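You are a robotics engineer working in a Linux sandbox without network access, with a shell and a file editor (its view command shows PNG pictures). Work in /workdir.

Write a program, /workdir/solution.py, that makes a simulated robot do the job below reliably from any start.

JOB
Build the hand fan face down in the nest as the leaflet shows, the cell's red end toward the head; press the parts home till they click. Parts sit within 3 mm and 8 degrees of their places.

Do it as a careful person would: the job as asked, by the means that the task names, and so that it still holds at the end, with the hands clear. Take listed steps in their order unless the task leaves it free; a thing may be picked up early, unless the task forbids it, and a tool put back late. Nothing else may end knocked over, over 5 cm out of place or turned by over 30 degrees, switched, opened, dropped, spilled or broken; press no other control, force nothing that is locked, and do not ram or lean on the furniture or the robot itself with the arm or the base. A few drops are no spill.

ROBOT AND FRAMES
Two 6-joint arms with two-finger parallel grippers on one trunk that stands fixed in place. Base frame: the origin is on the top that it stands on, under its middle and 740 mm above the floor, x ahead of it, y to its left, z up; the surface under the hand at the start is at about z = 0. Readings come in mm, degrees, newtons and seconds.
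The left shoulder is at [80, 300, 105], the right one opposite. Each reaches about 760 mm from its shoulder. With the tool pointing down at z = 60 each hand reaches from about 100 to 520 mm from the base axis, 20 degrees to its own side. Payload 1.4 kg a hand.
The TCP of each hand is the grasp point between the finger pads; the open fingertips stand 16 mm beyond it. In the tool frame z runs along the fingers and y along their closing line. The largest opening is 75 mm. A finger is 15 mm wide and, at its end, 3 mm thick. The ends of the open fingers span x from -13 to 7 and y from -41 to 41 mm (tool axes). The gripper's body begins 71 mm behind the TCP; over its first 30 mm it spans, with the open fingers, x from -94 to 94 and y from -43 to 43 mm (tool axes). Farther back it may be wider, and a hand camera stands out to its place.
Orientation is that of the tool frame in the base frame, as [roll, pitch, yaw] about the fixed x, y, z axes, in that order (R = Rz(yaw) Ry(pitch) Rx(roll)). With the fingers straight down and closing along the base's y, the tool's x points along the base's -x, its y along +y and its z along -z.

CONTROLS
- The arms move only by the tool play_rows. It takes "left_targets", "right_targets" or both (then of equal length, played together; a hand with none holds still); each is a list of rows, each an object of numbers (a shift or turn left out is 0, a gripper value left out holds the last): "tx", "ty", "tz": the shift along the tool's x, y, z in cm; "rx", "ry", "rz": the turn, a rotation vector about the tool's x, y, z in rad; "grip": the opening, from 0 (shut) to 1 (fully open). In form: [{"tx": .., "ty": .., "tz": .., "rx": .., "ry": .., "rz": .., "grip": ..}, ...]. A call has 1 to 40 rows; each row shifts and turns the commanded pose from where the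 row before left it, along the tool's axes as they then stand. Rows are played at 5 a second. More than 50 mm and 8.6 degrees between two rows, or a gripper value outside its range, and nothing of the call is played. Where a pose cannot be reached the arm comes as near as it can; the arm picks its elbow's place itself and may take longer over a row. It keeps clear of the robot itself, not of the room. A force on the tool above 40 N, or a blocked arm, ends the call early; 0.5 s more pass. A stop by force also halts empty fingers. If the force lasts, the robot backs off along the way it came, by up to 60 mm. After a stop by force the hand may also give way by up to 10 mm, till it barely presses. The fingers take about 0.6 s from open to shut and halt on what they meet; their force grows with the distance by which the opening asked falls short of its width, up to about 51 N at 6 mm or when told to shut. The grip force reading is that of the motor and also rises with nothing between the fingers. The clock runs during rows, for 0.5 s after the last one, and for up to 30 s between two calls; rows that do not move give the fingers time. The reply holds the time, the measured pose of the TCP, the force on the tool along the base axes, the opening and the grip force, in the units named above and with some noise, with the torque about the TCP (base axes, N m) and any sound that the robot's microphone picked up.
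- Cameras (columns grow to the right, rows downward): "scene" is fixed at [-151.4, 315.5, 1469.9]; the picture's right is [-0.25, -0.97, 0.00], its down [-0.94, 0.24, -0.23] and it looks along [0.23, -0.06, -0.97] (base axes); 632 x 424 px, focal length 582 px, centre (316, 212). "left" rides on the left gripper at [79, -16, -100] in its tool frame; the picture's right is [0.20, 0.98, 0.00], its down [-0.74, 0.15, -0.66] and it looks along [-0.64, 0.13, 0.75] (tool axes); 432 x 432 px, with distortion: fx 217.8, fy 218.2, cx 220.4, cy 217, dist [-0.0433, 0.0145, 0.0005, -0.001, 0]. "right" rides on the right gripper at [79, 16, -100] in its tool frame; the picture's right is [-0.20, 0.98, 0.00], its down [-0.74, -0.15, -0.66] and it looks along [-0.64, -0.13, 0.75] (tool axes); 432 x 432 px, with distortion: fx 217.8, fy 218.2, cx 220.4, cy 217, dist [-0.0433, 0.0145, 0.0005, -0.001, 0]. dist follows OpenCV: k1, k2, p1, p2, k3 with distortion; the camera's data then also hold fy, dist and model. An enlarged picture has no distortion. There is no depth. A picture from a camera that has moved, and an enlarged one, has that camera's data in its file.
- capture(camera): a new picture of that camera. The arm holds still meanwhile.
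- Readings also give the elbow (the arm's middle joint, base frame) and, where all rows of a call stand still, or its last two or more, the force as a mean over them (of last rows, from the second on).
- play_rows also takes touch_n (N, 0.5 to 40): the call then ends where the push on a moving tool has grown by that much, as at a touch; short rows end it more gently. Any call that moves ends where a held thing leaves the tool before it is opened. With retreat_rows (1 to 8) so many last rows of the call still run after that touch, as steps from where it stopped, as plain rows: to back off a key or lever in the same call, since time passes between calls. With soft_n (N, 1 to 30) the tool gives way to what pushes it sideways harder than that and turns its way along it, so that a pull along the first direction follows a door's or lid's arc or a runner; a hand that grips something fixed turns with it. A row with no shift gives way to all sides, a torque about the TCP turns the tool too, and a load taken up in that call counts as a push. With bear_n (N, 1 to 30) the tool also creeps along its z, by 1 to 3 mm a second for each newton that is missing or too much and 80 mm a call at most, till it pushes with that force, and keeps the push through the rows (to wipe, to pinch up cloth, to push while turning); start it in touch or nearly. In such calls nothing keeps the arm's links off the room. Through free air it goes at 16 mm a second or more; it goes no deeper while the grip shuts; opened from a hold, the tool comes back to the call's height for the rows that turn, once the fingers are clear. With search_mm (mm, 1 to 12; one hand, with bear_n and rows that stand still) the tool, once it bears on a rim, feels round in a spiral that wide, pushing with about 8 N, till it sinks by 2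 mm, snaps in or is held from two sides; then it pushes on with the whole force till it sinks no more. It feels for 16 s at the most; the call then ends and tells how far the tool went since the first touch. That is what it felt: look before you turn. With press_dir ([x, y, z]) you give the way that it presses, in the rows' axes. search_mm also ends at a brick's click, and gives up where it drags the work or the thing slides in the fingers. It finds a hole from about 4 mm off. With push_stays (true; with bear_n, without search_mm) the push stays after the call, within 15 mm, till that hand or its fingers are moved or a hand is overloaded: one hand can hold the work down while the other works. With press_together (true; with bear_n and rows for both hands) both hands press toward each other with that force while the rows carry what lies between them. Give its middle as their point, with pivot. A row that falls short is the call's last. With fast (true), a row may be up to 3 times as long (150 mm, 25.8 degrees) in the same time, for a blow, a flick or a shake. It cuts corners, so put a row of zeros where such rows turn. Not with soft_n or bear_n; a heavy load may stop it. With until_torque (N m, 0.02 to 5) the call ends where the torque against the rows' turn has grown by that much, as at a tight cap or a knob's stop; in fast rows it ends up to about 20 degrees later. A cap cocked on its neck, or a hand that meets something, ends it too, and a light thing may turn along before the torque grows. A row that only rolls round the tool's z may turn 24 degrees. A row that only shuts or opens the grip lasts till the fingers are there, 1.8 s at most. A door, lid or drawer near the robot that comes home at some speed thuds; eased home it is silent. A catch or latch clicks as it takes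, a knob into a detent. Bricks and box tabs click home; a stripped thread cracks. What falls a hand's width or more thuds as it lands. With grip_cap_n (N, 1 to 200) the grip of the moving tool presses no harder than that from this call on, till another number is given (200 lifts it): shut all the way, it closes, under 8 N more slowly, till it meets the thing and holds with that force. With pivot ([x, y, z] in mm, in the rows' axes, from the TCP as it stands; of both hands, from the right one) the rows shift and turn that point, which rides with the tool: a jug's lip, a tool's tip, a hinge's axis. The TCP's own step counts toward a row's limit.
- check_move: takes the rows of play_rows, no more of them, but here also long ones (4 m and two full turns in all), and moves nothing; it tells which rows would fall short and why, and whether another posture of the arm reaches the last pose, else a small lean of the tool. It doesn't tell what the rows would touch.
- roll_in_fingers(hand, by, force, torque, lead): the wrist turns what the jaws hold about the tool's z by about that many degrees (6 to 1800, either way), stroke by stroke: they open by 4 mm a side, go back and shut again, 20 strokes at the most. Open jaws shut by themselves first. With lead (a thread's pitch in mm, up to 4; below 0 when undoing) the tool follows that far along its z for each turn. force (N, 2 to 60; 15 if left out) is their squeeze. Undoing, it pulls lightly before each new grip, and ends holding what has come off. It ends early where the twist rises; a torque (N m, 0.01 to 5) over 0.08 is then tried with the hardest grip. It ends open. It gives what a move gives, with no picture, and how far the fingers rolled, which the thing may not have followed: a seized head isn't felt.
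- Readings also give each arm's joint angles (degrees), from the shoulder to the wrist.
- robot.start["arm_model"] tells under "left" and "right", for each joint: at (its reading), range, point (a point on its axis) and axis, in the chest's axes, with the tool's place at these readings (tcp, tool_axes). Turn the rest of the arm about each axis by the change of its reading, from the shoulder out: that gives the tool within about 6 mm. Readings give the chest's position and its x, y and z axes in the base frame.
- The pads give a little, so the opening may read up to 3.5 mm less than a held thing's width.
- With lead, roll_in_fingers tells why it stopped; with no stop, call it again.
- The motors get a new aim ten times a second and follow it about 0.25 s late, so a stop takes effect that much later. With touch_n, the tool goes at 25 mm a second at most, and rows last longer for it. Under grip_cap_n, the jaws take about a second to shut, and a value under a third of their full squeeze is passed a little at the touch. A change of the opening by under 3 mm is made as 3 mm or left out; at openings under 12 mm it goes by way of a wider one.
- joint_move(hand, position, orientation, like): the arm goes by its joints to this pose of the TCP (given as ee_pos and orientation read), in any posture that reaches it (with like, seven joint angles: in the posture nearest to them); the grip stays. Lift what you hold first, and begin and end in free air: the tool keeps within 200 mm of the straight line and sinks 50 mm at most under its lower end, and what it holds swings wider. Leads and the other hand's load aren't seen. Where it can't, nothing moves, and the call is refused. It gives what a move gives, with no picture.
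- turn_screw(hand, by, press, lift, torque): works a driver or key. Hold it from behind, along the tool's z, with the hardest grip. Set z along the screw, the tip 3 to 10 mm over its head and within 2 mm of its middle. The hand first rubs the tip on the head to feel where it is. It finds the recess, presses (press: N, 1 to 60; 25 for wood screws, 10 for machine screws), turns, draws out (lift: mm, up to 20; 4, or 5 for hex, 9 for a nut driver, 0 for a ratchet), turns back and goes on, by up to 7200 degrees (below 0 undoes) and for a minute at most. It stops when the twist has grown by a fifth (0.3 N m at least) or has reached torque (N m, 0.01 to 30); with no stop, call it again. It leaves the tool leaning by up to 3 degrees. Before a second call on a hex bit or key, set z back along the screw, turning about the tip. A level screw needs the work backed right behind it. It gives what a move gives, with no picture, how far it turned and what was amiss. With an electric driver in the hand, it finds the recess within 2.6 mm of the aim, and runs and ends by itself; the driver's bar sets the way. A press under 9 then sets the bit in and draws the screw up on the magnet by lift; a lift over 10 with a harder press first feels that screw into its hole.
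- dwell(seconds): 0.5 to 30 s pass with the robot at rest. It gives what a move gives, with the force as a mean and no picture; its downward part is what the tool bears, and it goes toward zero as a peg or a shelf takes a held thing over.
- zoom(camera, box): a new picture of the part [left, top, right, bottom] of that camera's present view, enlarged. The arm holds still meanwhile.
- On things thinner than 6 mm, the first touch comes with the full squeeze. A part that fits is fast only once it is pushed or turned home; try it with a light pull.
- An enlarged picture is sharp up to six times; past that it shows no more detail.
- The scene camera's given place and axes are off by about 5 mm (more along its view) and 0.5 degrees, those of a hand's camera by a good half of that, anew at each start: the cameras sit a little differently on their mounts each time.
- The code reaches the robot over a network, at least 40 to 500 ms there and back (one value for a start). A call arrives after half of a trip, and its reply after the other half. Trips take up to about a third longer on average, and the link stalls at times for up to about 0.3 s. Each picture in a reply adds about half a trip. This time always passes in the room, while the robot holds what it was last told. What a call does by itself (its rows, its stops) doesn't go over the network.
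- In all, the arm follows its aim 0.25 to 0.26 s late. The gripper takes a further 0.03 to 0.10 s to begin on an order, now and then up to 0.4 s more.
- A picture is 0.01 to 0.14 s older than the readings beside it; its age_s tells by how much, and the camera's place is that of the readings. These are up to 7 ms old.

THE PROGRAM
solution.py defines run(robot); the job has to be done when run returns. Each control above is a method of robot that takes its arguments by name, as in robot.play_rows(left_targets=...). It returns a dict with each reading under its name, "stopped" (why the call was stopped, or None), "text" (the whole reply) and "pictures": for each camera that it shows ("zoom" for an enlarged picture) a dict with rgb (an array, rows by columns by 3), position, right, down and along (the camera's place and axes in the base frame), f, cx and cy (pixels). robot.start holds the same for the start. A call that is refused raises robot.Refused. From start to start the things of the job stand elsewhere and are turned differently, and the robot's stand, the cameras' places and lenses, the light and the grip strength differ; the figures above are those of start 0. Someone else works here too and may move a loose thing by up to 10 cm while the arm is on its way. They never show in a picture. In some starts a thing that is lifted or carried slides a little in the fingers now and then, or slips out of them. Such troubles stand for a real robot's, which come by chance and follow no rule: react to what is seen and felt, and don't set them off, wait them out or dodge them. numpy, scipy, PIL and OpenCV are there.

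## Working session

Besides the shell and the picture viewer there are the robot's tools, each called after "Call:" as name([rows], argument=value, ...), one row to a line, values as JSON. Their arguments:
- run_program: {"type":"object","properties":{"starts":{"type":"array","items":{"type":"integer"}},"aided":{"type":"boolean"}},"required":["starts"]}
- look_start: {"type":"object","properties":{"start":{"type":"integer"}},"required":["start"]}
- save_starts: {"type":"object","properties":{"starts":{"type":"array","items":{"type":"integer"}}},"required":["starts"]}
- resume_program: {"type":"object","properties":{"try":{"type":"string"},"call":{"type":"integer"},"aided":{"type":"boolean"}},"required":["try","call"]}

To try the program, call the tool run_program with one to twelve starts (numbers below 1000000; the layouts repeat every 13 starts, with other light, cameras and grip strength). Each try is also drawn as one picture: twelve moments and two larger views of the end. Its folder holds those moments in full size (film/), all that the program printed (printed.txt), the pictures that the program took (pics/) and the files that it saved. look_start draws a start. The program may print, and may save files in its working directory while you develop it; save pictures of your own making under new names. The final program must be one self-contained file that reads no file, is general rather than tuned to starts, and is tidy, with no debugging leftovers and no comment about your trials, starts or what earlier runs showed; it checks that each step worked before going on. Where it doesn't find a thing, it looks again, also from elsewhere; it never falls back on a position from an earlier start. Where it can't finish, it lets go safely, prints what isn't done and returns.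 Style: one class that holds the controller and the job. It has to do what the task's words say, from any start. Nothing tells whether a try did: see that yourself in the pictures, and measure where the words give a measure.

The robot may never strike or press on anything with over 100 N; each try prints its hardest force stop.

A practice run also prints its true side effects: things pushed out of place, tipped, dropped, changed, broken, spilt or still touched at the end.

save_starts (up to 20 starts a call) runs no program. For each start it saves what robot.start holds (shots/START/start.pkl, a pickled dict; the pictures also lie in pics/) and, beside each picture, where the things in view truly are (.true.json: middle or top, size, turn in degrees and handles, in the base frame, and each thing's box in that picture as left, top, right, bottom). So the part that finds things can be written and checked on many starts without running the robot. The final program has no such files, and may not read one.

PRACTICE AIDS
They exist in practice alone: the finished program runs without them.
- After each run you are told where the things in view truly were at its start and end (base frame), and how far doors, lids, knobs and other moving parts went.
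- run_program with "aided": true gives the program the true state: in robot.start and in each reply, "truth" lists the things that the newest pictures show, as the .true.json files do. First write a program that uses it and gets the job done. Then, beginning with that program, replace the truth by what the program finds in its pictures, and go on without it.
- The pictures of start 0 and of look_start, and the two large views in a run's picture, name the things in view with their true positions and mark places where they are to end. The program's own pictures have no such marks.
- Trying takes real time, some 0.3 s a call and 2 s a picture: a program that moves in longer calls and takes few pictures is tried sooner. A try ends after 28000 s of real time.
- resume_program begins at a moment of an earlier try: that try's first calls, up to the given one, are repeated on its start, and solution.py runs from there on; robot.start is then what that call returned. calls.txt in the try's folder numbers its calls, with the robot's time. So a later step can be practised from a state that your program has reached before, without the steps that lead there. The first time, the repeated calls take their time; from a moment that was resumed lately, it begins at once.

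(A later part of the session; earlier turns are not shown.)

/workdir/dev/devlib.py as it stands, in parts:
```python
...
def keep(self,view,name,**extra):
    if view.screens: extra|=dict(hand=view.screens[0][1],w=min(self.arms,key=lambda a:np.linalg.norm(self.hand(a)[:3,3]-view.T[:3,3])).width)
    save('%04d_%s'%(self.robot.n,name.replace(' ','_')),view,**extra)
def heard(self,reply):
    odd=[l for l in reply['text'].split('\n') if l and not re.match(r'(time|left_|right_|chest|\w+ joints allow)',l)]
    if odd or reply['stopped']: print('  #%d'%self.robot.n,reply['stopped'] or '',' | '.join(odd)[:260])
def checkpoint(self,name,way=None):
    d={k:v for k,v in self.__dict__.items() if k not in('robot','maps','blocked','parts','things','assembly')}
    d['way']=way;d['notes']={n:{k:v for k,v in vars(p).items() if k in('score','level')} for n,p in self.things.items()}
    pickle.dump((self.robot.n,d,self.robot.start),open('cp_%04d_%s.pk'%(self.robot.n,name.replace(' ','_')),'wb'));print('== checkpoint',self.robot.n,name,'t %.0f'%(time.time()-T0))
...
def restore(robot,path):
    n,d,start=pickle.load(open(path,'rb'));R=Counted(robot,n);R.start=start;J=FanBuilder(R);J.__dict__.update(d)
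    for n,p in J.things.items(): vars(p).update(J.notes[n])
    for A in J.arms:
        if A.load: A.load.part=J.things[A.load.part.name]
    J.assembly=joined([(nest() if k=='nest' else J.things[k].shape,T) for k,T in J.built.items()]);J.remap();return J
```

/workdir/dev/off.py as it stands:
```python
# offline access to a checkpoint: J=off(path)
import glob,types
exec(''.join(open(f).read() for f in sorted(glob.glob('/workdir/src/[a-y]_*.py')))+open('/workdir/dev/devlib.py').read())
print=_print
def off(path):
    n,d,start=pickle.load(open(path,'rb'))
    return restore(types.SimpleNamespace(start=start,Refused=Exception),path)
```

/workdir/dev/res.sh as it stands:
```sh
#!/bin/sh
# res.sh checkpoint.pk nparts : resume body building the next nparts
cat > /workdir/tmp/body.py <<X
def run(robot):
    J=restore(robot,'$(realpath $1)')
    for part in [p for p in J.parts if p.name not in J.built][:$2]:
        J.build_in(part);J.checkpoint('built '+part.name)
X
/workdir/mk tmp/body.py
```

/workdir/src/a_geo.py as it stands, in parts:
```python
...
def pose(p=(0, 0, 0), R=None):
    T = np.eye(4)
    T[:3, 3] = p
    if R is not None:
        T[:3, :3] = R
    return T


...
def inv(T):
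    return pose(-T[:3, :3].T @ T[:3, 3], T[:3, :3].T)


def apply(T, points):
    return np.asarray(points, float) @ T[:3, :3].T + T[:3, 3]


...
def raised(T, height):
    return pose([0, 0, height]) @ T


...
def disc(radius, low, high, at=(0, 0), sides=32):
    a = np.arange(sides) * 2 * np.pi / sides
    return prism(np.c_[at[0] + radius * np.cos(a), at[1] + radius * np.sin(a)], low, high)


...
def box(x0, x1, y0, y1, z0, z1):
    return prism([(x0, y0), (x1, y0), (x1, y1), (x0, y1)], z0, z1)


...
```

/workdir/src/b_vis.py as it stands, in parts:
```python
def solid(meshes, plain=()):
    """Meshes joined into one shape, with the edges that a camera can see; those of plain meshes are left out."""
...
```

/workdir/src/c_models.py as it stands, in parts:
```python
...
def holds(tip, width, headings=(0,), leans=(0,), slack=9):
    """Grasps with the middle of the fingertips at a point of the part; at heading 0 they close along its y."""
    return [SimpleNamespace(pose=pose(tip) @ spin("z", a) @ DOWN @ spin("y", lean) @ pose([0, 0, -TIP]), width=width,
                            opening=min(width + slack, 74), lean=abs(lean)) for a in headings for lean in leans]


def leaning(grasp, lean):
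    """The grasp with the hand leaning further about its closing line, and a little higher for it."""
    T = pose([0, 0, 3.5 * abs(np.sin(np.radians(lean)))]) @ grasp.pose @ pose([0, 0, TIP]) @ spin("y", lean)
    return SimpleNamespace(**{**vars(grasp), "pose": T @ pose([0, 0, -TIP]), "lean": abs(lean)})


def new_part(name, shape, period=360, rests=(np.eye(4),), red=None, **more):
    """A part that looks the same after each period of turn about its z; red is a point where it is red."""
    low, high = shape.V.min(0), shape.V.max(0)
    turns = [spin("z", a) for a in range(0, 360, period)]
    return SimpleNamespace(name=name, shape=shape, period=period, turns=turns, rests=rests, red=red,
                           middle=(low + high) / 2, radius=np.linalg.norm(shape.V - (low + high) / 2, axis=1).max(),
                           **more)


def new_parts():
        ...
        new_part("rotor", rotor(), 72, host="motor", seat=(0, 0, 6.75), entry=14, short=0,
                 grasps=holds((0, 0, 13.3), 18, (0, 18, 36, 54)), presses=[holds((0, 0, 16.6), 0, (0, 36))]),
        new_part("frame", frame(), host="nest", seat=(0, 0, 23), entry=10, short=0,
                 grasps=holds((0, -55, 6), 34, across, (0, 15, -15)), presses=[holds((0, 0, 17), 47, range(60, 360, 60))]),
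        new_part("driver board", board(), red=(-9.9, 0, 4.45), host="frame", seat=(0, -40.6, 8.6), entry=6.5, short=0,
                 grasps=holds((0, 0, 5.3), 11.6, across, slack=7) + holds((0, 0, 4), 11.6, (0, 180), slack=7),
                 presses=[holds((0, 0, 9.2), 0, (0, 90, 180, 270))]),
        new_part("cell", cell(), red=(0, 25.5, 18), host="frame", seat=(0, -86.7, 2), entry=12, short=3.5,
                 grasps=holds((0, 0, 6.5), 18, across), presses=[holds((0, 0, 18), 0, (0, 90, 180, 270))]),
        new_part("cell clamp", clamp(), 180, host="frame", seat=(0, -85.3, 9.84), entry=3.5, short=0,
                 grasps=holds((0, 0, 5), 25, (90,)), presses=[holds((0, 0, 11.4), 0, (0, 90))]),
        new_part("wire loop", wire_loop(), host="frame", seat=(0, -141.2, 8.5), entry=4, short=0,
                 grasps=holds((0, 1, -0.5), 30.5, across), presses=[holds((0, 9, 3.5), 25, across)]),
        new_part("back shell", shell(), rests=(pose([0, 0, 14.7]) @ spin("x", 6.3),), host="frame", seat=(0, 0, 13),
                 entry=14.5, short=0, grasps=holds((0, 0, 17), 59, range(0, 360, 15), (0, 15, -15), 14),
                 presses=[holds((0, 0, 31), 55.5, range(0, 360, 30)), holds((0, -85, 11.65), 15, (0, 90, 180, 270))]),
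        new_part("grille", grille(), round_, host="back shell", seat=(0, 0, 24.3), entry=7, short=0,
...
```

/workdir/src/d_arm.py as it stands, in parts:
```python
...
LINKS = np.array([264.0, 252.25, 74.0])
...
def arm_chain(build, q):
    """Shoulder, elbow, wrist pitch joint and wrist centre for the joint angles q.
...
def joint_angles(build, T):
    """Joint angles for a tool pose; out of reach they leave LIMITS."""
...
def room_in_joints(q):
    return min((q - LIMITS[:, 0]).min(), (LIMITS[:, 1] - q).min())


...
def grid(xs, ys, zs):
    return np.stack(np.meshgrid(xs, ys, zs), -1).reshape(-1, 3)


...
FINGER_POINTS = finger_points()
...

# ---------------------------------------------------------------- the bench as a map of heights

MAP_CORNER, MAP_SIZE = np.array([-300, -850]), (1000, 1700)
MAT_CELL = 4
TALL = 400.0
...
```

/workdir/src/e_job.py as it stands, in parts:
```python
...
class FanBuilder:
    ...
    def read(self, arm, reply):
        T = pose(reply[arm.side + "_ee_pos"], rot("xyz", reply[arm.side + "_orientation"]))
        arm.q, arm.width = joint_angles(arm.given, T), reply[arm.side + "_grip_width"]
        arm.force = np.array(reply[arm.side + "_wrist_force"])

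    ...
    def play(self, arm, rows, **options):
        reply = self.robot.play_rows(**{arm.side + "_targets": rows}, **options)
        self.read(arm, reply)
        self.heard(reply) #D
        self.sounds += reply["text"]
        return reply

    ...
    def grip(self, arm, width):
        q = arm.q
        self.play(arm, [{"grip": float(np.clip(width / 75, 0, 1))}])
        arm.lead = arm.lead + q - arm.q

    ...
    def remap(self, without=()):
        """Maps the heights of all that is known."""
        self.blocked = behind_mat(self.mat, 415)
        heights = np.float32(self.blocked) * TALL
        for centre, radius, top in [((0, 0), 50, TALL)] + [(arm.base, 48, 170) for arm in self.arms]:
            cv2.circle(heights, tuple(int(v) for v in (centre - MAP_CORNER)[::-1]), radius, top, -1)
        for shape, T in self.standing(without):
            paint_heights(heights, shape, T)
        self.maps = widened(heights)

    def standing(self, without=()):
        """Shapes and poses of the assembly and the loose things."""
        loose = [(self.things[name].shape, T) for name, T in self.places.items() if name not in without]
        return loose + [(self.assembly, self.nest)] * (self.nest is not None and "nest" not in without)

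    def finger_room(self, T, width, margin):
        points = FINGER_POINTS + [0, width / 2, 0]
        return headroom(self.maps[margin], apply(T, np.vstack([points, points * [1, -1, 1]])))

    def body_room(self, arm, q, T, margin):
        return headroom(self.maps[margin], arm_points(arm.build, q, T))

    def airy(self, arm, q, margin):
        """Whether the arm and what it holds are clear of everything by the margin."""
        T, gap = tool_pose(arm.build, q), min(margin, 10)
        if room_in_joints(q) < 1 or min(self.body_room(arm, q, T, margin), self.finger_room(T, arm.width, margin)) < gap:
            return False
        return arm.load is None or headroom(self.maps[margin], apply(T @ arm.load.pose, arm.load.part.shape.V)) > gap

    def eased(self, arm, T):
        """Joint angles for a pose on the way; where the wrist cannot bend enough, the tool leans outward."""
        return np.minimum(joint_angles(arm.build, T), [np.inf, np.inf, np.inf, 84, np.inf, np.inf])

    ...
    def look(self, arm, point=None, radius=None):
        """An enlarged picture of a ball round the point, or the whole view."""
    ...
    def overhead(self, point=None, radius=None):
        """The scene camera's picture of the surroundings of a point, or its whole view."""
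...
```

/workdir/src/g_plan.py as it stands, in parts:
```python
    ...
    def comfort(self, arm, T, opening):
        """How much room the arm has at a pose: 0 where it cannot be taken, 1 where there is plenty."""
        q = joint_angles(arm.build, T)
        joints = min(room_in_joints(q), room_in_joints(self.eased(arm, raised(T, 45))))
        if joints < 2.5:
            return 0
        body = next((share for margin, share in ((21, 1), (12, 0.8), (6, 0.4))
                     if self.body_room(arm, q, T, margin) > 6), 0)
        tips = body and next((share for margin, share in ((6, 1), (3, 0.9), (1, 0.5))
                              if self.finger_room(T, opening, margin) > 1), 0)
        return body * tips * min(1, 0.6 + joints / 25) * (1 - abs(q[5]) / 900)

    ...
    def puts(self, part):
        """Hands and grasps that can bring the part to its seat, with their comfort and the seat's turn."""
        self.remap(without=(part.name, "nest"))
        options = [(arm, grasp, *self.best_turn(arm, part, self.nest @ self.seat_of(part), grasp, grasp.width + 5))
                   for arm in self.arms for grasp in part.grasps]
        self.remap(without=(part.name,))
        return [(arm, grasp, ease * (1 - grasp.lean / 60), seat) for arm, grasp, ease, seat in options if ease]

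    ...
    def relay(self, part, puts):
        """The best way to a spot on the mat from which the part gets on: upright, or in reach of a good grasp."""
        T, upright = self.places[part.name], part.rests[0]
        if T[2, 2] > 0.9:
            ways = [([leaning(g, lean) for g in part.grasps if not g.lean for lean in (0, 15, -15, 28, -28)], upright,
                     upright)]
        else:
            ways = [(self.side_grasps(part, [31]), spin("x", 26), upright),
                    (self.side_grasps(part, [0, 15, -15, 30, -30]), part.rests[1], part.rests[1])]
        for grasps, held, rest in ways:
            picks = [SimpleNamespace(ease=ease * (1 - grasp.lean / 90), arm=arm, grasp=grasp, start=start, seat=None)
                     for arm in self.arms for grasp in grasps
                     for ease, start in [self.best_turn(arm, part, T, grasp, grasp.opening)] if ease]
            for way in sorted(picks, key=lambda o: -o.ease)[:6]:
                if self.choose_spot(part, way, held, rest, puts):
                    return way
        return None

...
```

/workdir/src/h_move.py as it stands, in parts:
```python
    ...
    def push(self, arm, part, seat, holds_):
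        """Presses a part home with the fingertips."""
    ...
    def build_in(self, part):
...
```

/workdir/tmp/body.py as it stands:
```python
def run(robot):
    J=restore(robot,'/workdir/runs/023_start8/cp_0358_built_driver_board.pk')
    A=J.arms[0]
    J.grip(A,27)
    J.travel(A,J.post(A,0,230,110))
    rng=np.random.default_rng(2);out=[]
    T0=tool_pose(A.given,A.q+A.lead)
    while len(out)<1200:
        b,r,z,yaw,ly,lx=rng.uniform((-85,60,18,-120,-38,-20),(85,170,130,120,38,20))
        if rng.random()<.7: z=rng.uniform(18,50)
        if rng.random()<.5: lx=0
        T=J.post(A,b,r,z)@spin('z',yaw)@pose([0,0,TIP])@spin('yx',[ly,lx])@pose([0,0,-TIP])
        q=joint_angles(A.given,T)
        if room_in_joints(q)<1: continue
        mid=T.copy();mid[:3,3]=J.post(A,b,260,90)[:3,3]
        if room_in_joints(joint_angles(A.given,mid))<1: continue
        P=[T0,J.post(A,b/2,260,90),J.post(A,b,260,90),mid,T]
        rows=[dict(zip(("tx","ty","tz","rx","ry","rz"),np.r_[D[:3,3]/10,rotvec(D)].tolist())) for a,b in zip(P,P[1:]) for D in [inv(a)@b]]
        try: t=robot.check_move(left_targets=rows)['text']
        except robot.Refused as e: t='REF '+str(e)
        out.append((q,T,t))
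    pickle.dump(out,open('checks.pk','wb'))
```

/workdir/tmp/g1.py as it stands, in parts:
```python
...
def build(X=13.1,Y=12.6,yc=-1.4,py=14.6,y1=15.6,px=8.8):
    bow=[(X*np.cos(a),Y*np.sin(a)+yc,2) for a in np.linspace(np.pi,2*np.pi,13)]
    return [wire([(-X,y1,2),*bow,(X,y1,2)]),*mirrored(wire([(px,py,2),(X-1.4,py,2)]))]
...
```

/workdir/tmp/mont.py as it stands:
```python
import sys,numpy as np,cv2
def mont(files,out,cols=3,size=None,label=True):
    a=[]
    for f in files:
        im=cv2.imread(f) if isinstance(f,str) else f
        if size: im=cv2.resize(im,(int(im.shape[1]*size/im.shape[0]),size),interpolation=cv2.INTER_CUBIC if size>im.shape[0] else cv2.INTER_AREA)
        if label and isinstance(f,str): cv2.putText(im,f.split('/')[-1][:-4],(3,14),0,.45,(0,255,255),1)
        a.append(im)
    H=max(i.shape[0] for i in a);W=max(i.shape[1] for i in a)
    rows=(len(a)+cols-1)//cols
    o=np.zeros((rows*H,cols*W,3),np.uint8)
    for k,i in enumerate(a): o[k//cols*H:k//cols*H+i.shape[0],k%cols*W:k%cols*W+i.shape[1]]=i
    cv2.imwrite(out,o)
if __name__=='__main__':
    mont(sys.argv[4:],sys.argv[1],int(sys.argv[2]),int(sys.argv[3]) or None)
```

```bash
cd /workdir
python3 - <<'E'
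p='src/d_arm.py';s=open(p).read()
s=s.replace('''

# ---------------------------------------------------------------- the bench as a map of heights
''','''

def room_from_self(build, q, T, width):
    """How far the hand is from the limit that the robot keeps round the arm's own foot and upper arm."""
    finger = FINGER_POINTS[::4] + [0, width / 2, 0]
    body = grid([-94, -64, -35, -6], [-44, 0, 44], [-60, -95])
    points = apply(T, np.vstack([finger, finger * [1, -1, 1], body, [77.5, build.camera_side * 16, -115]]))
    radii = np.append(np.zeros(len(points) - 1), 17)
    foot = np.linalg.norm((np.abs(apply(inv(build.stand), points)) - [8.5, 84, 46.5]).clip(0), axis=1) - 26
    shoulder, elbow = arm_chain(build, q)[:2]
    share = ((points - shoulder) @ (elbow - shoulder) / LINKS[0] ** 2).clip(0, 1)
    upper = np.linalg.norm(points - shoulder - share[:, None] * (elbow - shoulder), axis=1) - 47
    return (np.minimum(foot, upper) - radii).min()


# ---------------------------------------------------------------- the bench as a map of heights
''')
s=s.replace("def room_from_self(build, q, T, width):","def room_from_self(arm, q, T, width):").replace("build.camera_side * 16","-16 * arm.outward").replace("""apply(inv(build.stand), points)) - [8.5""","""points - [*arm.base, 0]) - [8.5""").replace("shoulder, elbow = arm_chain(build, q)[:2]","shoulder, elbow = arm_chain(arm.build, q)[:2]")
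open(p,'w').write(s)
p='src/e_job.py';s=open(p).read()
s=s.replace('''        for centre, radius, top in [((0, 0), 50, TALL)] + [(arm.base, 48, 170) for arm in self.arms]:
            cv2.circle(heights, tuple(int(v) for v in (centre - MAP_CORNER)[::-1]), radius, top, -1)
        for shape, T in self.standing(without):
''','''        mast, foot = solid([disc(50, 0, TALL)]), solid([box(-36, 36, -100, 100, 0, 20), disc(36, 0, 70)])
        robot = [(mast, np.eye(4)), *[(foot, pose([*arm.base, 0])) for arm in self.arms]]
        for shape, T in robot + self.standing(without):
''')
s=s.replace('''        if room_in_joints(q) < 1 or min(self.body_room(arm, q, T, margin), self.finger_room(T, arm.width, margin)) < gap:
            return False
''','''        if room_in_joints(q) < 1 or room_from_self(arm, q, T, arm.width) < 2 + gap / 2:
            return False
        if min(self.body_room(arm, q, T, margin), self.finger_room(T, arm.width, margin)) < gap:
            return False
''')
open(p,'w').write(s)
p='src/g_plan.py';s=open(p).read()
s=s.replace('''        joints = min(room_in_joints(q), room_in_joints(self.eased(arm, raised(T, 45))))
        if joints < 2.5:
            return 0
''','''        over = self.eased(arm, raised(T, 45))
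        joints = min(room_in_joints(q), room_in_joints(over))
        if joints < 2.5:
            return 0
        near = min(room_from_self(arm, q, T, opening), room_from_self(arm, over, raised(T, 45), opening))
        if near < 4:
            return 0
''')
s=s.replace("return body * tips * min(1, 0.6 + joints / 25)","return body * tips * min(1, near / 15) * min(1, 0.6 + joints / 25)")
open(p,'w').write(s)
E
cat > tmp/t.py <<'E'
exec(open('/workdir/dev/off.py').read())
J=off('runs/023_start8/cp_0358_built_driver_board.pk')
p=J.things['cell'];J.places['cell'][2,3]=0;puts=J.puts(p);print(len(puts))
A=J.arms[0]
for g0 in p.grasps:
  for L in (0,15,-15,28,-28):
    g=leaning(g0,L);T=J.places['cell']@g.pose;q=joint_angles(A.build,T)
    print(L,q,'joint %.1f'%room_in_joints(q),'self %.1f'%room_from_self(A,q,T,27),'body %.1f'%J.body_room(A,q,T,6),'fing %.1f'%J.finger_room(T,g.opening,1),'c %.2f'%J.comfort(A,T,g.opening))
E
python3 tmp/t.py
```

```text
1
0 [ 31.8  -26.11 148.12  58.44  -0.14  21.32] joint 26.9 self -28.8 body 35.8 fing 6.4 c 0.00
15 [ 26.74  -7.83 140.76  61.96  -4.25  15.73] joint 26.0 self -16.3 body 43.7 fing 5.8 c 0.00
-15 [ 41.88 -45.24 154.23  58.56   7.54  30.55] joint 20.8 self -22.5 body 7.2 fing 5.7 c 0.00
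28 [ 24.22   7.   134.15  66.63  -6.49  12.19] joint 21.4 self -1.7 body 18.4 fing 5.2 c 0.00
-28 [ 60.5  -59.3  158.17  62.64  20.76  46.55] joint 16.8 self -16.4 body -11.5 fing 5.0 c 0.00
0 [  59.88  -50.13  156.27   74.28   -0.18 -130.6 ] joint -12.6 self -37.4 body 11.8 fing -6.0 c 0.00
15 [100.8  -56.27 160.97  75.6   14.58 -89.65] joint 12.4 self -37.7 body -14.3 fing -28.6 c 0.00
-15 [  39.87  -32.24  149.95   75.9    -7.32 -151.48] joint -33.5 self -45.1 body 31.0 fing 5.8 c 0.00
28 [134.03 -41.66 164.13  73.82  22.57 -53.18] joint 10.9 self -26.0 body -39.8 fing -43.3 c 0.00
-28 [  31.74  -16.07  143.75   79.15   -9.76 -161.06] joint -43.1 self -20.6 body 45.4 fing 5.1 c 0.00
```

```bash
cd /workdir; python3 - <<'E'
p='src/c_models.py';s=open(p).read()
s=s.replace("def new_part(name, shape, period=360, rests=(np.eye(4),), red=None, **more):","def new_part(name, shape, period=360, rests=(np.eye(4),), red=None, handles=(), **more):")
s=s.replace("rests=rests, red=red,\n","rests=rests, red=red, handles=handles,\n")
s=s.replace("""                 grasps=holds((0, 0, 6.5), 18, across), presses""","""                 handles=[grasp for y in (-22, 21) for grasp in holds((0, y, 4), 18, across)],
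                 grasps=holds((0, 0, 6.5), 18, across), presses""")
open(p,'w').write(s)
p='src/g_plan.py';s=open(p).read()
s=s.replace("""            ways = [([leaning(g, lean) for g in part.grasps if not g.lean for lean in (0, 15, -15, 28, -28)], upright,
                     upright)]""","""            straight_down = [grasp for grasp in (*part.grasps, *part.handles) if not grasp.lean]
            ways = [([leaning(g, lean) for g in straight_down for lean in (0, 15, -15, 28, -28, 36)], upright, upright)]""")
open(p,'w').write(s)
E
dev/res.sh runs/023_start8/cp_0358_built_driver_board.pk 6
```

```text
built
```

Call:
resume_program(try="023_start8", call=358)

```text
start 8: the program crashed; ended at 590 s after 65 calls; force stops 0; side effects: none; picture: runs/026_start8/film.png
truly, at the start (base frame, mm): front housing middle [97.0, 91.0, 13.0], turned -4.0 degrees; ceramic cooler tile middle [245.0, 384.0, 16.0], turned -100.0 degrees; round grille middle [255.0, -115.0, 6.0], turned 69.0 degrees; copper heat sink middle [421.0, 420.0, 5.0], turned -37.0 degrees; small motor middle [368.0, 389.0, 8.0], turned -45.0 degrees; bare frame middle [357.0, 277.0, 9.0], turned -161.0 degrees; driver board middle [237.0, 335.0, 19.0], turned -100.0 degrees; cell clamp middle [155.0, 180.0, 6.0], turned 83.0 degrees; wire loop middle [227.0, 286.0, 16.0], turned -100.0 degrees; open back shell middle [296.0, 45.0, 17.0], turned -25.0 degrees; trim ring middle [345.0, -123.0, 5.0], turned -17.0 degrees; parts pallet middle [237.0, 335.0, 8.0], turned -100.0 degrees; hand fan leaflet middle [573.0, 178.0, 133.0], turned -90.0 degrees; carton of trim rings middle [599.0, -345.0, 55.0], turned -88.0 degrees; carton of rotors middle [593.0, -155.0, 85.0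], turned -89.0 degrees; carton of back shells middle [599.0, 505.0, 70.0], turned -91.0 degrees
truly, at the end (base frame, mm): front housing middle [333.0, 175.0, 23.0], turned -87.0 degrees; ceramic cooler tile middle [332.0, 176.0, 18.0], turned -87.0 degrees; round grille middle [255.0, -115.0, 6.0], turned 69.0 degrees; copper heat sink middle [333.0, 175.0, 24.0], turned -86.0 degrees; small motor middle [333.0, 175.0, 34.0], turned -43.0 degrees; small rotor middle [333.0, 175.0, 46.0], turned -152.0 degrees; bare frame middle [281.0, 175.0, 32.0], turned -90.0 degrees; driver board middle [291.0, 175.0, 37.0], turned -89.0 degrees; banded cell middle [246.0, 175.0, 34.0], turned -90.0 degrees; cell clamp middle [155.0, 180.0, 6.0], turned 83.0 degrees; wire loop middle [227.0, 286.0, 16.0], turned -100.0 degrees; open back shell middle [296.0, 45.0, 17.0], turned -25.0 degrees; trim ring middle [345.0, -123.0, 5.0], turned -17.0 degrees; parts pallet middle [237.0, 335.0, 8.0], turned -100.0 degrees; hand fan leaflet middle [573.0, 178.0, 133.0], turned -90.0 degrees
Traceback (most recent call last):
  File "solution.py", line 1575, in run
    J.build_in(part);J.checkpoint('built '+part.name)
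    ~~~~~~~~~~^^^^^^
  File "solution.py", line 1508, in build_in
    if not self.pick(part, way):
           ~~~~~~~~~^^^^^^^^^^^
  File "solution.py", line 1377, in pick
    self.travel(arm, raised(T @ grasp.pose, depth + 18))
    ~~~~~~~~~~~^^^^^^^^^^^^^^^^^^^^^^^^^^^^^^^^^^^^^^^^^
  File "solution.py", line 941, in travel
    raise RuntimeError("the %s arm was stopped on its way" % arm.side)
RuntimeError: the right arm was stopped on its way
```

```bash
cd /workdir; grep -v settle runs/026_start8/log.txt | cut -c1-200; ls runs/026_start8/ov
```

```text
plan cell left relay 0.55 28
  sight [ 0.2   0.76 -0.55  0.06 -0.08 -0.14] 1.66 0.66
  grip 16.7 18 off [ 0.75  0.29 -0.29] [ 0.84 -0.22 -0.18]
  in hand [ 0.42  0.02 -1.02  0.04  0.87 -0.34] [0.7  0.7  0.49]
plan cell left direct 0.9 0
  sight [-1.74 -0.55  2.18  0.01  0.05  0.6 ] 2.18 0.58
  grip 16.7 18 off [-0.12  0.36 -0.17] [-0.02  0.65 -0.17]
  in hand [ 1.11 -0.09 -0.92 -0.3  -0.93  0.1 ] [0.54 0.54 0.7 ]
== checkpoint 388 holding cell t 49
  in hand [-0.03 -0.02 -0.01 -0.01 -0.15  0.21] [0.66 0.66 0.66]
  nest [ 0.82 -0.83 -0.09 -0.04  0.06 -0.12] [0.57 0.61]
  start [ 0.59  0.58 14.19]
  dipped [ 0.55  0.8  13.9 ]
  slid [ 1.33  0.73 12.82]
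  relaxed [ 1.1   0.93 12.81] 16.7
  nest [ 1.3  -0.64  0.45  0.04  0.05  0.07] [0.5  0.53]
  placed [ 0.15 -0.43  4.77  1.9   0.75 -0.06] [0.43 0.46 0.42]
  nest [ 1.06 -0.65  0.33  0.06  0.02  0.02] [0.53 0.57]
  #414  heard: snap
  push 4 [ 0.66 -0.41 -0.9 ] [ 0.4 -0.3 11.2]
  push 10 [ 0.76 -0.31 -1.41] [ 0.4 -0.6 16.4]
  push 18 [ 0.58 -0.21 -2.01] [ 0.  -0.9 24.8]
  push 26 [-1.03  0.88 -5.44] [ 0.9 -2.4 30. ]
  nest [ 1.05 -0.04  0.39  0.   -0.03  0.08] [0.56 0.62]
  placed [ 0.07  0.06  0.54  1.03  0.29 -0.06] [0.65 0.65 0.57]
== checkpoint 420 built cell t 110
plan cell clamp right relay 0.34 0
  #423  right hand out of reach, approached as far as the arm can: row 37 (row 37: the arm would meet the other arm; short by 6.0 mm and 1.0 degrees)
0390_hover_cell.jpg
0402_placed_cell.jpg
0420_placed_cell.jpg
```

```bash
cd /workdir; cat > tmp/t.py <<'E'
exec(open('/workdir/dev/off.py').read())
J=off('runs/026_start8/cp_0420_built_cell.pk')
p=J.things['cell clamp'];puts=J.puts(p);print(len(puts));print(J.places[p.name])
for A in J.arms:
 for S in p.turns:
  for L in (0,15,-15,28,-28):
    g=leaning(p.grasps[0],L);T=J.places[p.name]@S@g.pose;q=joint_angles(A.build,T)
    print(A.side,L,q,'joint %.1f'%room_in_joints(q),'self %.1f'%room_from_self(A,q,T,27),'body %.1f'%J.body_room(A,q,T,6),'fing %.1f'%J.finger_room(T,g.opening,1),'c %.2f'%J.comfort(A,T,g.opening))
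E
python3 tmp/t.py;  python3 tmp/mont.py tmp/m.jpg 3 640 runs/026_start8/ov/*.jpg
```

```text
1
[[  0.13  -0.99  -0.   154.19]
 [  0.99   0.13  -0.   177.24]
 [  0.     0.     1.    -2.98]
 [  0.     0.     0.     1.  ]]
left 0 [-65.4  -29.87 150.65  59.43   0.83 122.29] joint -4.3 self 4.0 body 58.1 fing 2.0 c 0.00
left 15 [-85.35 -35.34 156.72  55.26 -13.79 102.73] joint 15.3 self -20.4 body 32.1 fing 1.2 c 0.00
left -15 [-50.72 -17.52 142.83  66.21  10.91 138.09] joint -20.1 self 11.5 body 30.2 fing -1.9 c 0.00
left 28 [-103.2   -30.15  160.32   52.38  -27.08   83.85] joint 14.7 self -26.0 body 6.7 fing 0.7 c 0.00
left -28 [-42.29  -4.7  135.47  73.47  16.09 148.89] joint -30.9 self 26.8 body 4.5 fing -4.9 c 0.00
left 0 [-42.6  -12.49 140.59  52.56   0.57 -34.9 ] joint 34.4 self 54.6 body 34.6 fing -6.4 c 0.00
left 15 [-36.22   2.47 132.16  59.35   7.57 -27.57] joint 28.7 self 59.2 body 8.6 fing -10.0 c 0.00
left -15 [-52.77 -26.65 148.04  48.46  -9.89 -44.23] joint 27.0 self 32.0 body 53.4 fing -1.8 c 0.00
left 28 [-32.68  15.44 124.72  66.36  11.82 -22.13] joint 21.6 self 59.7 body -16.8 fing -20.1 c 0.00
left -28 [-65.94 -36.06 153.48  47.42 -22.77 -55.25] joint 21.5 self 16.2 body 25.1 fing 0.6 c 0.00
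right 0 [ 83.82  53.15  51.01  75.01  -0.62 -88.44] joint 13.0 self 208.6 body 58.1 fing 2.0 c 0.34
right 15 [ 89.14  55.37  50.57  74.99  14.35 -82.92] joint 13.0 self 204.0 body -178.9 fing 1.2 c 0.00
right -15 [ 78.14  54.12  47.92  78.29 -15.66 -94.26] joint 9.7 self 197.7 body 30.2 fing -1.9 c 0.00
right 28 [ 93.11  59.75  47.63  77.36  26.98 -77.85] joint 10.6 self 188.9 body -203.9 fing 0.7 c 0.00
right -28 [  73.29   58.05   41.84   84.17  -28.39 -100.16] joint 3.8 self 177.2 body 4.5 fing -4.9 c 0.00
right 0 [73.37 55.63 46.67 77.19 -0.97 81.11] joint 10.8 self 200.5 body 34.6 fing -6.4 c 0.00
right 15 [ 68.3   61.59  39.38  82.36 -15.55  75.47] joint 5.6 self 182.5 body 8.6 fing -10.0 c 0.00
right -15 [78.97 53.2  49.6  75.72 14.05 86.63] joint 12.3 self 206.4 body 53.4 fing -1.8 c 0.00
right 28 [ 64.6   71.51  25.56  91.86 -27.59  69.94] joint -3.9 self 156.3 body -16.8 fing -20.1 c 0.00
right -28 [83.89 53.77 49.53 76.89 27.12 91.87] joint 11.1 self 198.7 body 25.1 fing 0.6 c 0.00
```

View /workdir/tmp/m.jpg

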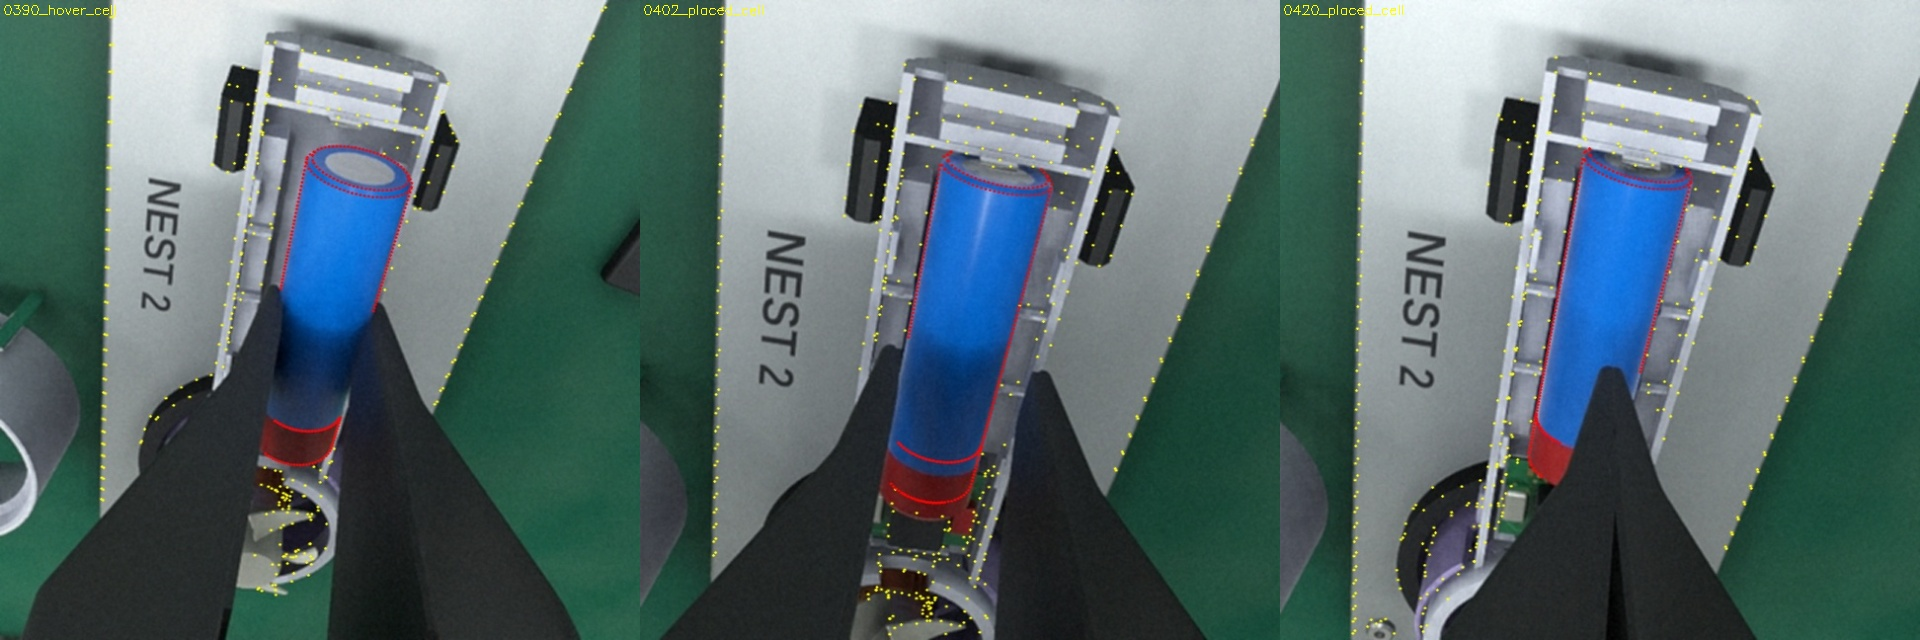

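```bash
cd /workdir
cat > dev/res.sh <<'X'
#!/bin/sh
# res.sh checkpoint.pk nparts [python line] : resume body building the next nparts
cat > /workdir/tmp/body.py <<Y
def run(robot):
    J=restore(robot,'$(realpath $1)')
    $3
    for part in [p for p in J.parts if p.name not in J.built][:$2]:
        J.build_in(part);J.checkpoint('built '+part.name)
Y
/workdir/mk tmp/body.py
X
dev/res.sh runs/026_start8/cp_0420_built_cell.pk 6 "for n,T in J.places.items(): T[2,3]=J.things[n].level
    J.places['cell clamp'][:2,3]=[154.5,179.5];J.remap()"
```

```text
built
```

Call:
resume_program(try="026_start8", call=420)

```text
start 8: the program crashed; ended at 760 s after 153 calls; force stops 1, the hardest at 40 N; side effects: none; picture: runs/027_start8/film.png
truly, at the start (base frame, mm): front housing middle [97.0, 91.0, 13.0], turned -4.0 degrees; ceramic cooler tile middle [245.0, 384.0, 16.0], turned -100.0 degrees; round grille middle [255.0, -115.0, 6.0], turned 69.0 degrees; copper heat sink middle [421.0, 420.0, 5.0], turned -37.0 degrees; small motor middle [368.0, 389.0, 8.0], turned -45.0 degrees; bare frame middle [357.0, 277.0, 9.0], turned -161.0 degrees; driver board middle [237.0, 335.0, 19.0], turned -100.0 degrees; cell clamp middle [155.0, 180.0, 6.0], turned 83.0 degrees; wire loop middle [227.0, 286.0, 16.0], turned -100.0 degrees; open back shell middle [296.0, 45.0, 17.0], turned -25.0 degrees; trim ring middle [345.0, -123.0, 5.0], turned -17.0 degrees; parts pallet middle [237.0, 335.0, 8.0], turned -100.0 degrees; hand fan leaflet middle [573.0, 178.0, 133.0], turned -90.0 degrees; carton of trim rings middle [599.0, -345.0, 55.0], turned -88.0 degrees; carton of rotors middle [593.0, -155.0, 85.0], turned -89.0 degrees; carton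 of back shells middle [599.0, 505.0, 70.0], turned -91.0 degrees
truly, at the end (base frame, mm): front housing middle [332.0, 175.0, 23.0], turned -87.0 degrees; ceramic cooler tile middle [332.0, 175.0, 18.0], turned -87.0 degrees; round grille middle [255.0, -115.0, 6.0], turned 69.0 degrees; copper heat sink middle [332.0, 175.0, 24.0], turned -86.0 degrees; small motor middle [332.0, 175.0, 34.0], turned -43.0 degrees; small rotor middle [332.0, 175.0, 46.0], turned -152.0 degrees; bare frame middle [281.0, 175.0, 32.0], turned -90.0 degrees; driver board middle [291.0, 175.0, 37.0], turned -89.0 degrees; banded cell middle [246.0, 175.0, 34.0], turned -90.0 degrees; cell clamp middle [247.0, 175.0, 40.0], turned 91.0 degrees; wire loop middle [192.0, 175.0, 34.0], turned -90.0 degrees; open back shell middle [295.0, 41.0, 17.0], turned -24.0 degrees; trim ring middle [345.0, -123.0, 5.0], turned -17.0 degrees; hand fan leaflet middle [573.0, 178.0, 133.0], turned -90.0 degrees; parts pallet middle [236.0, 335.0, 8.0], turned -100.0 degrees; carton of rotors middle [593.0, -155.0, 85.0], turned -89.0 degrees
Traceback (most recent call last):
  File "solution.py", line 1577, in run
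    J.build_in(part);J.checkpoint('built '+part.name)
    ~~~~~~~~~~^^^^^^
  File "solution.py", line 1524, in build_in
    raise RuntimeError("could not take the " + part.name)
RuntimeError: could not take the back shell
```

```bash
cd /workdir; grep -v settle runs/027_start8/log.txt | cut -c1-200; ls runs/027_start8/ov
```

```text
plan cell clamp left relay 0.4 15
  #421  stops so far: 1, the hardest at 40 N
  #422  stops so far: 1, the hardest at 40 N
  sight [ 0.15 -2.33 -1.1  -0.32 -0.19 -0.06] -1.1 0.76
  #424  stops so far: 1, the hardest at 40 N
  #425  stops so far: 1, the hardest at 40 N
  #426  stops so far: 1, the hardest at 40 N
  #427  stops so far: 1, the hardest at 40 N
  #428  stops so far: 1, the hardest at 40 N
  #429  stops so far: 1, the hardest at 40 N
  #430  stops so far: 1, the hardest at 40 N
  #431  stops so far: 1, the hardest at 40 N
  grip 23.6 25 off [ 0.61 -1.66  1.78] [ 0.6  -1.46  1.77]
  #432  stops so far: 1, the hardest at 40 N
  in hand [-1.07  0.52 -1.02 -0.3   0.01  1.94] [0.34 0.53 0.54]
  #434  stops so far: 1, the hardest at 40 N
  #435  stops so far: 1, the hardest at 40 N
  #436  stops so far: 1, the hardest at 40 N
  #437  stops so far: 1, the hardest at 40 N
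  #438  stops so far: 1, the hardest at 40 N
  #439  stops so far: 1, the hardest at 40 N
plan cell clamp left direct 0.97 0
  #440  stops so far: 1, the hardest at 40 N
  #441  stops so far: 1, the hardest at 40 N
  sight [-1.88  0.36 -0.37  0.13 -0.11  0.66] -0.37 0.71
  #443  stops so far: 1, the hardest at 40 N
  #444  stops so far: 1, the hardest at 40 N
  #445  stops so far: 1, the hardest at 40 N
  #446  stops so far: 1, the hardest at 40 N
  #447  stops so far: 1, the hardest at 40 N
  #448  stops so far: 1, the hardest at 40 N
  grip 23.9 25 off [ 0.31 -0.32  0.23] [ 0.31 -0.32  0.23]
  #449  stops so far: 1, the hardest at 40 N
  in hand [-0.33  0.36 -0.75  0.09 -0.43  0.19] [0.61 0.61 0.61]
== checkpoint 450 holding cell clamp t 142
  #451  stops so far: 1, the hardest at 40 N
  in hand [ 0.05  0.03  0.01 -0.06  0.07 -0.  ] [0.56 0.56 0.56]
  nest [ 0.53 -0.19  0.14  0.03  0.05  0.28] [0.51 0.51]
  #453  stops so far: 1, the hardest at 40 N
  #454  stops so far: 1, the hardest at 40 N
  start [0.5  0.68 5.22]
  #455  stops so far: 1, the hardest at 40 N
  dipped [ 0.56 -0.65  1.8 ]
  #456  stops so far: 1, the hardest at 40 N
  bear 4 [ 0.09  1.85 -1.4 ] [ 1.9 -1.6  6.5]
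  #457  stops so far: 1, the hardest at 40 N
  bear 10 [-0.04  1.85 -1.7 ] [ 0.6 -0.8 10.9]
  #458  heard: snap | stops so far: 1, the hardest at 40 N
  bear 18 [-0.05  2.09 -2.41] [ 0.1 -0.1 16.9]
  #459  stops so far: 1, the hardest at 40 N
  bear 26 [-0.08  1.87 -3.51] [-0.3  0.2 25.5]
  #460  heard: pop | stops so far: 1, the hardest at 40 N
  relaxed [ 0.12  2.05 -1.09] 23.9
  #461  stops so far: 1, the hardest at 40 N
  #462  stops so far: 1, the hardest at 40 N
  nest [ 0.78  0.19  0.04 -0.04  0.01  0.05] [0.54 0.54]
  placed [-0.56  0.48  0.97 -0.18 -0.54  0.33] [0.62 0.62 0.62]
== checkpoint 463 built cell clamp t 166
plan wire loop left direct 0.82 0
  #464  stops so far: 1, the hardest at 40 N
  #465  stops so far: 1, the hardest at 40 N
  sight [ 0.49  0.17  0.02 -0.09  0.21  0.05] 0.02 0.62
  #467  stops so far: 1, the hardest at 40 N
  #468  stops so far: 1, the hardest at 40 N
  #469  stops so far: 1, the hardest at 40 N
  #470  stops so far: 1, the hardest at 40 N
  #471  stops so far: 1, the hardest at 40 N
  #472  stops so far: 1, the hardest at 40 N
  #473  stops so far: 1, the hardest at 40 N
  #474  stops so far: 1, the hardest at 40 N
  #475  stops so far: 1, the hardest at 40 N
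  grip 27.4 30.5 off [-0.09 -0.02 -0.75] [ 0.11  0.27 -0.75]
  #476  stops so far: 1, the hardest at 40 N
  in hand [-0.1  -0.24  0.04  0.36  0.04  0.38] [0.3  0.3  0.29]
== checkpoint 477 holding wire loop t 181
  #478  stops so far: 1, the hardest at 40 N
  in hand [ 0.03 -0.05  0.04 -0.08  0.03  0.04] [0.3 0.3 0.3]
  nest [ 0.34 -0.64 -0.3  -0.06 -0.02  0.15] [0.49 0.5 ]
  #480  stops so far: 1, the hardest at 40 N
  #481  stops so far: 1, the hardest at 40 N
  #482  stops so far: 1, the hardest at 40 N
  #483  stops so far: 1, the hardest at 40 N
  #484  stops so far: 1, the hardest at 40 N
  start [0.45 0.89 5.82]
  #485  stops so far: 1, the hardest at 40 N
  dipped [-0.43 -0.5   2.4 ]
  #486  stops so far: 1, the hardest at 40 N
  slid [-0.07  0.25  1.98]
  #487  stops so far: 1, the hardest at 40 N
  bear 4 [-0.02  0.29  0.86] [0.7 0.  8.1]
  #488  stops so far: 1, the hardest at 40 N
  bear 10 [-0.64  0.51  0.06] [ 0.2 -0.3 15.3]
  #489  heard: snap | stops so far: 1, the hardest at 40 N
  bear 18 [ 0.13  0.08 -0.35] [ 0.6  1.1 21.6]
  #490  stops so far: 1, the hardest at 40 N
  bear 26 [-1.58 -1.2  -3.16] [-0.2  0.7 27.3]
  #491  stops so far: 1, the hardest at 40 N
  relaxed [ 0.28 -0.45  0.56] 27.4
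  #492  stops so far: 1, the hardest at 40 N
  #493  stops so far: 1, the hardest at 40 N
  nest [ 0.37 -1.07 -0.27 -0.01 -0.01 -0.08] [0.33 0.55]
  placed [ 0.47  0.11  0.13 -0.87 -1.9   0.68] [0.39 0.39 0.39]
== checkpoint 494 built wire loop t 210
plan back shell left direct 0.92 0
  #495  stops so far: 1, the hardest at 40 N
  #496  stops so far: 1, the hardest at 40 N
  sight [-0.07 -0.42  0.61 -0.05  0.16 -0.29] 0.61 0.62
  #498  stops so far: 1, the hardest at 40 N
  #499  stops so far: 1, the hardest at 40 N
  #500  stops so far: 1, the hardest at 40 N
  #501  stops so far: 1, the hardest at 40 N
  #502  stops so far: 1, the hardest at 40 N
  #503  stops so far: 1, the hardest at 40 N
  #504  stops so far: 1, the hardest at 40 N
  #505  stops so far: 1, the hardest at 40 N
  #506  stops so far: 1, the hardest at 40 N
  grip 50.5 59 off [-0.17 -0.41 -0.34] [-0.07 -0.11 -0.13]
  #507  stops so far: 1, the hardest at 40 N
  #508  stops so far: 1, the hardest at 40 N
plan back shell left direct 0.92 0
  #509  stops so far: 1, the hardest at 40 N
  #510  stops so far: 1, the hardest at 40 N
  sight [-0.55 -1.14  0.05 -0.1  -0.    0.34] 0.66 0.63
  #512  stops so far: 1, the hardest at 40 N
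  #513  stops so far: 1, the hardest at 40 N
  #514  stops so far: 1, the hardest at 40 N
  #515  stops so far: 1, the hardest at 40 N
  #516  stops so far: 1, the hardest at 40 N
  #517  stops so far: 1, the hardest at 40 N
  #518  stops so far: 1, the hardest at 40 N
  grip 50.5 59 off [-0.65 -0.12  0.22] [ 0.26 -0.21 -0.36]
  #519  stops so far: 1, the hardest at 40 N
  #520  stops so far: 1, the hardest at 40 N
plan back shell left direct 0.92 0
  #521  stops so far: 1, the hardest at 40 N
  #522  stops so far: 1, the hardest at 40 N
  sight [-0.09 -0.54  0.21 -0.04  0.03  0.33] 0.87 0.62
  #524  stops so far: 1, the hardest at 40 N
  #525  stops so far: 1, the hardest at 40 N
  #526  stops so far: 1, the hardest at 40 N
  #527  stops so far: 1, the hardest at 40 N
  #528  stops so far: 1, the hardest at 40 N
  #529  stops so far: 1, the hardest at 40 N
  #530  stops so far: 1, the hardest at 40 N
  #531  stops so far: 1, the hardest at 40 N
  grip 50.5 59 off [ 0.29 -0.02 -0.91] [ 0.57 -0.32 -0.3 ]
  #532  stops so far: 1, the hardest at 40 N
  #533  stops so far: 1, the hardest at 40 N
plan back shell left direct 0.92 0
  #534  stops so far: 1, the hardest at 40 N
  #535  stops so far: 1, the hardest at 40 N
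  sight [ 0.23 -0.39 -0.33  0.04  0.02 -0.01] 0.54 0.61
  #537  stops so far: 1, the hardest at 40 N
  #538  stops so far: 1, the hardest at 40 N
  #539  stops so far: 1, the hardest at 40 N
  #540  stops so far: 1, the hardest at 40 N
  #541  stops so far: 1, the hardest at 40 N
  #542  stops so far: 1, the hardest at 40 N
  #543  stops so far: 1, the hardest at 40 N
  #544  stops so far: 1, the hardest at 40 N
  grip 50.5 59 off [-0.66  0.23 -0.08] [-0.06  0.23  0.12]
  #545  stops so far: 1, the hardest at 40 N
  #546  stops so far: 1, the hardest at 40 N
plan back shell left direct 0.92 0
  #547  stops so far: 1, the hardest at 40 N
  #548  stops so far: 1, the hardest at 40 N
  sight [ 0.18 -0.37  0.33 -0.09 -0.05  0.15] 0.87 0.61
  #550  stops so far: 1, the hardest at 40 N
  #551  stops so far: 1, the hardest at 40 N
  #552  stops so far: 1, the hardest at 40 N
  #553  stops so far: 1, the hardest at 40 N
  #554  stops so far: 1, the hardest at 40 N
  #555  stops so far: 1, the hardest at 40 N
  #556  stops so far: 1, the hardest at 40 N
  #557  stops so far: 1, the hardest at 40 N
  #558  stops so far: 1, the hardest at 40 N
  grip 50.5 59 off [ 0.13 -0.38 -0.08] [-0.07 -0.58  0.22]
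  #559  stops so far: 1, the hardest at 40 N
  #560  stops so far: 1, the hardest at 40 N
plan back shell left direct 0.92 0
  #561  stops so far: 1, the hardest at 40 N
  #562  stops so far: 1, the hardest at 40 N
  sight [-0.5  -1.12 -0.18 -0.03 -0.05  0.26] 0.69 0.62
  #564  stops so far: 1, the hardest at 40 N
  #565  stops so far: 1, the hardest at 40 N
  #566  stops so far: 1, the hardest at 40 N
  #567  stops so far: 1, the hardest at 40 N
  #568  stops so far: 1, the hardest at 40 N
  #569  stops so far: 1, the hardest at 40 N
  #570  stops so far: 1, the hardest at 40 N
  #571  stops so far: 1, the hardest at 40 N
  grip 50.5 59 off [-0.06  0.14 -0.21] [0.04 0.04 0.39]
  #572  stops so far: 1, the hardest at 40 N
  #573  stops so far: 1, the hardest at 40 N
0452_hover_cell_clamp.jpg
0463_placed_cell_clamp.jpg
0479_hover_wire_loop.jpg
0494_placed_wire_loop.jpg
```

```bash
cd /workdir
sed -i 's/(time|left_|right_|chest|/(time|left_|right_|chest|stops so far|/' dev/devlib.py
cat > tmp/body.py <<'X'
def run(robot):
    J=restore(robot,'/workdir/runs/027_start8/cp_0494_built_wire_loop.pk')
    A=J.arms[0];J.robot.n=506
    J.read(A,robot.start)
    print(robot.start['text'])
    T=J.places['back shell']
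    J.keep(J.look(A,T[:3,3]+[0,0,15],55),'a')
    J.keep(J.overhead(T[:3,3]+[0,0,15],55),'b')
    for w in (54,57,60,63):
        J.grip(A,w);print(w,A.width,J.play(A,[{}])['left_gripper_force'])
    J.keep(J.look(A,T[:3,3]+[0,0,15],55),'c')
X
./mk tmp/body.py
```

```text
built
```

Call:
resume_program(try="027_start8", call=506)

```text
start 8: the program ran to its end; ended at 690 s after 11 calls; force stops 0; side effects: none; picture: runs/028_start8/film.png
truly, at the start (base frame, mm): front housing middle [97.0, 91.0, 13.0], turned -4.0 degrees; ceramic cooler tile middle [245.0, 384.0, 16.0], turned -100.0 degrees; round grille middle [255.0, -115.0, 6.0], turned 69.0 degrees; copper heat sink middle [421.0, 420.0, 5.0], turned -37.0 degrees; small motor middle [368.0, 389.0, 8.0], turned -45.0 degrees; bare frame middle [357.0, 277.0, 9.0], turned -161.0 degrees; driver board middle [237.0, 335.0, 19.0], turned -100.0 degrees; cell clamp middle [155.0, 180.0, 6.0], turned 83.0 degrees; wire loop middle [227.0, 286.0, 16.0], turned -100.0 degrees; open back shell middle [296.0, 45.0, 17.0], turned -25.0 degrees; trim ring middle [345.0, -123.0, 5.0], turned -17.0 degrees; parts pallet middle [237.0, 335.0, 8.0], turned -100.0 degrees; hand fan leaflet middle [573.0, 178.0, 133.0], turned -90.0 degrees; carton of trim rings middle [599.0, -345.0, 55.0], turned -88.0 degrees; carton of rotors middle [593.0, -155.0, 85.0], turned -89.0 degrees; carton of back shells middle [599.0, 505.0, 70.0], turned -91.0 degrees
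truly, at the end (base frame, mm): front housing middle [332.0, 175.0, 23.0], turned -87.0 degrees; round grille middle [255.0, -115.0, 6.0], turned 69.0 degrees; copper heat sink middle [332.0, 175.0, 24.0], turned -86.0 degrees; small rotor middle [332.0, 175.0, 46.0], turned -152.0 degrees; bare frame middle [281.0, 175.0, 32.0], turned -90.0 degrees; driver board middle [291.0, 175.0, 37.0], turned -89.0 degrees; banded cell middle [246.0, 175.0, 34.0], turned -90.0 degrees; cell clamp middle [247.0, 175.0, 40.0], turned 91.0 degrees; wire loop middle [192.0, 175.0, 34.0], turned -90.0 degrees; open back shell middle [295.0, 43.0, 17.0], turned -24.0 degrees; trim ring middle [345.0, -123.0, 5.0], turned -17.0 degrees; parts pallet middle [236.0, 335.0, 8.0], turned -100.0 degrees; hand fan leaflet middle [573.0, 178.0, 133.0], turned -90.0 degrees; carton of rotors middle [593.0, -155.0, 85.0], turned -89.0 degrees
```

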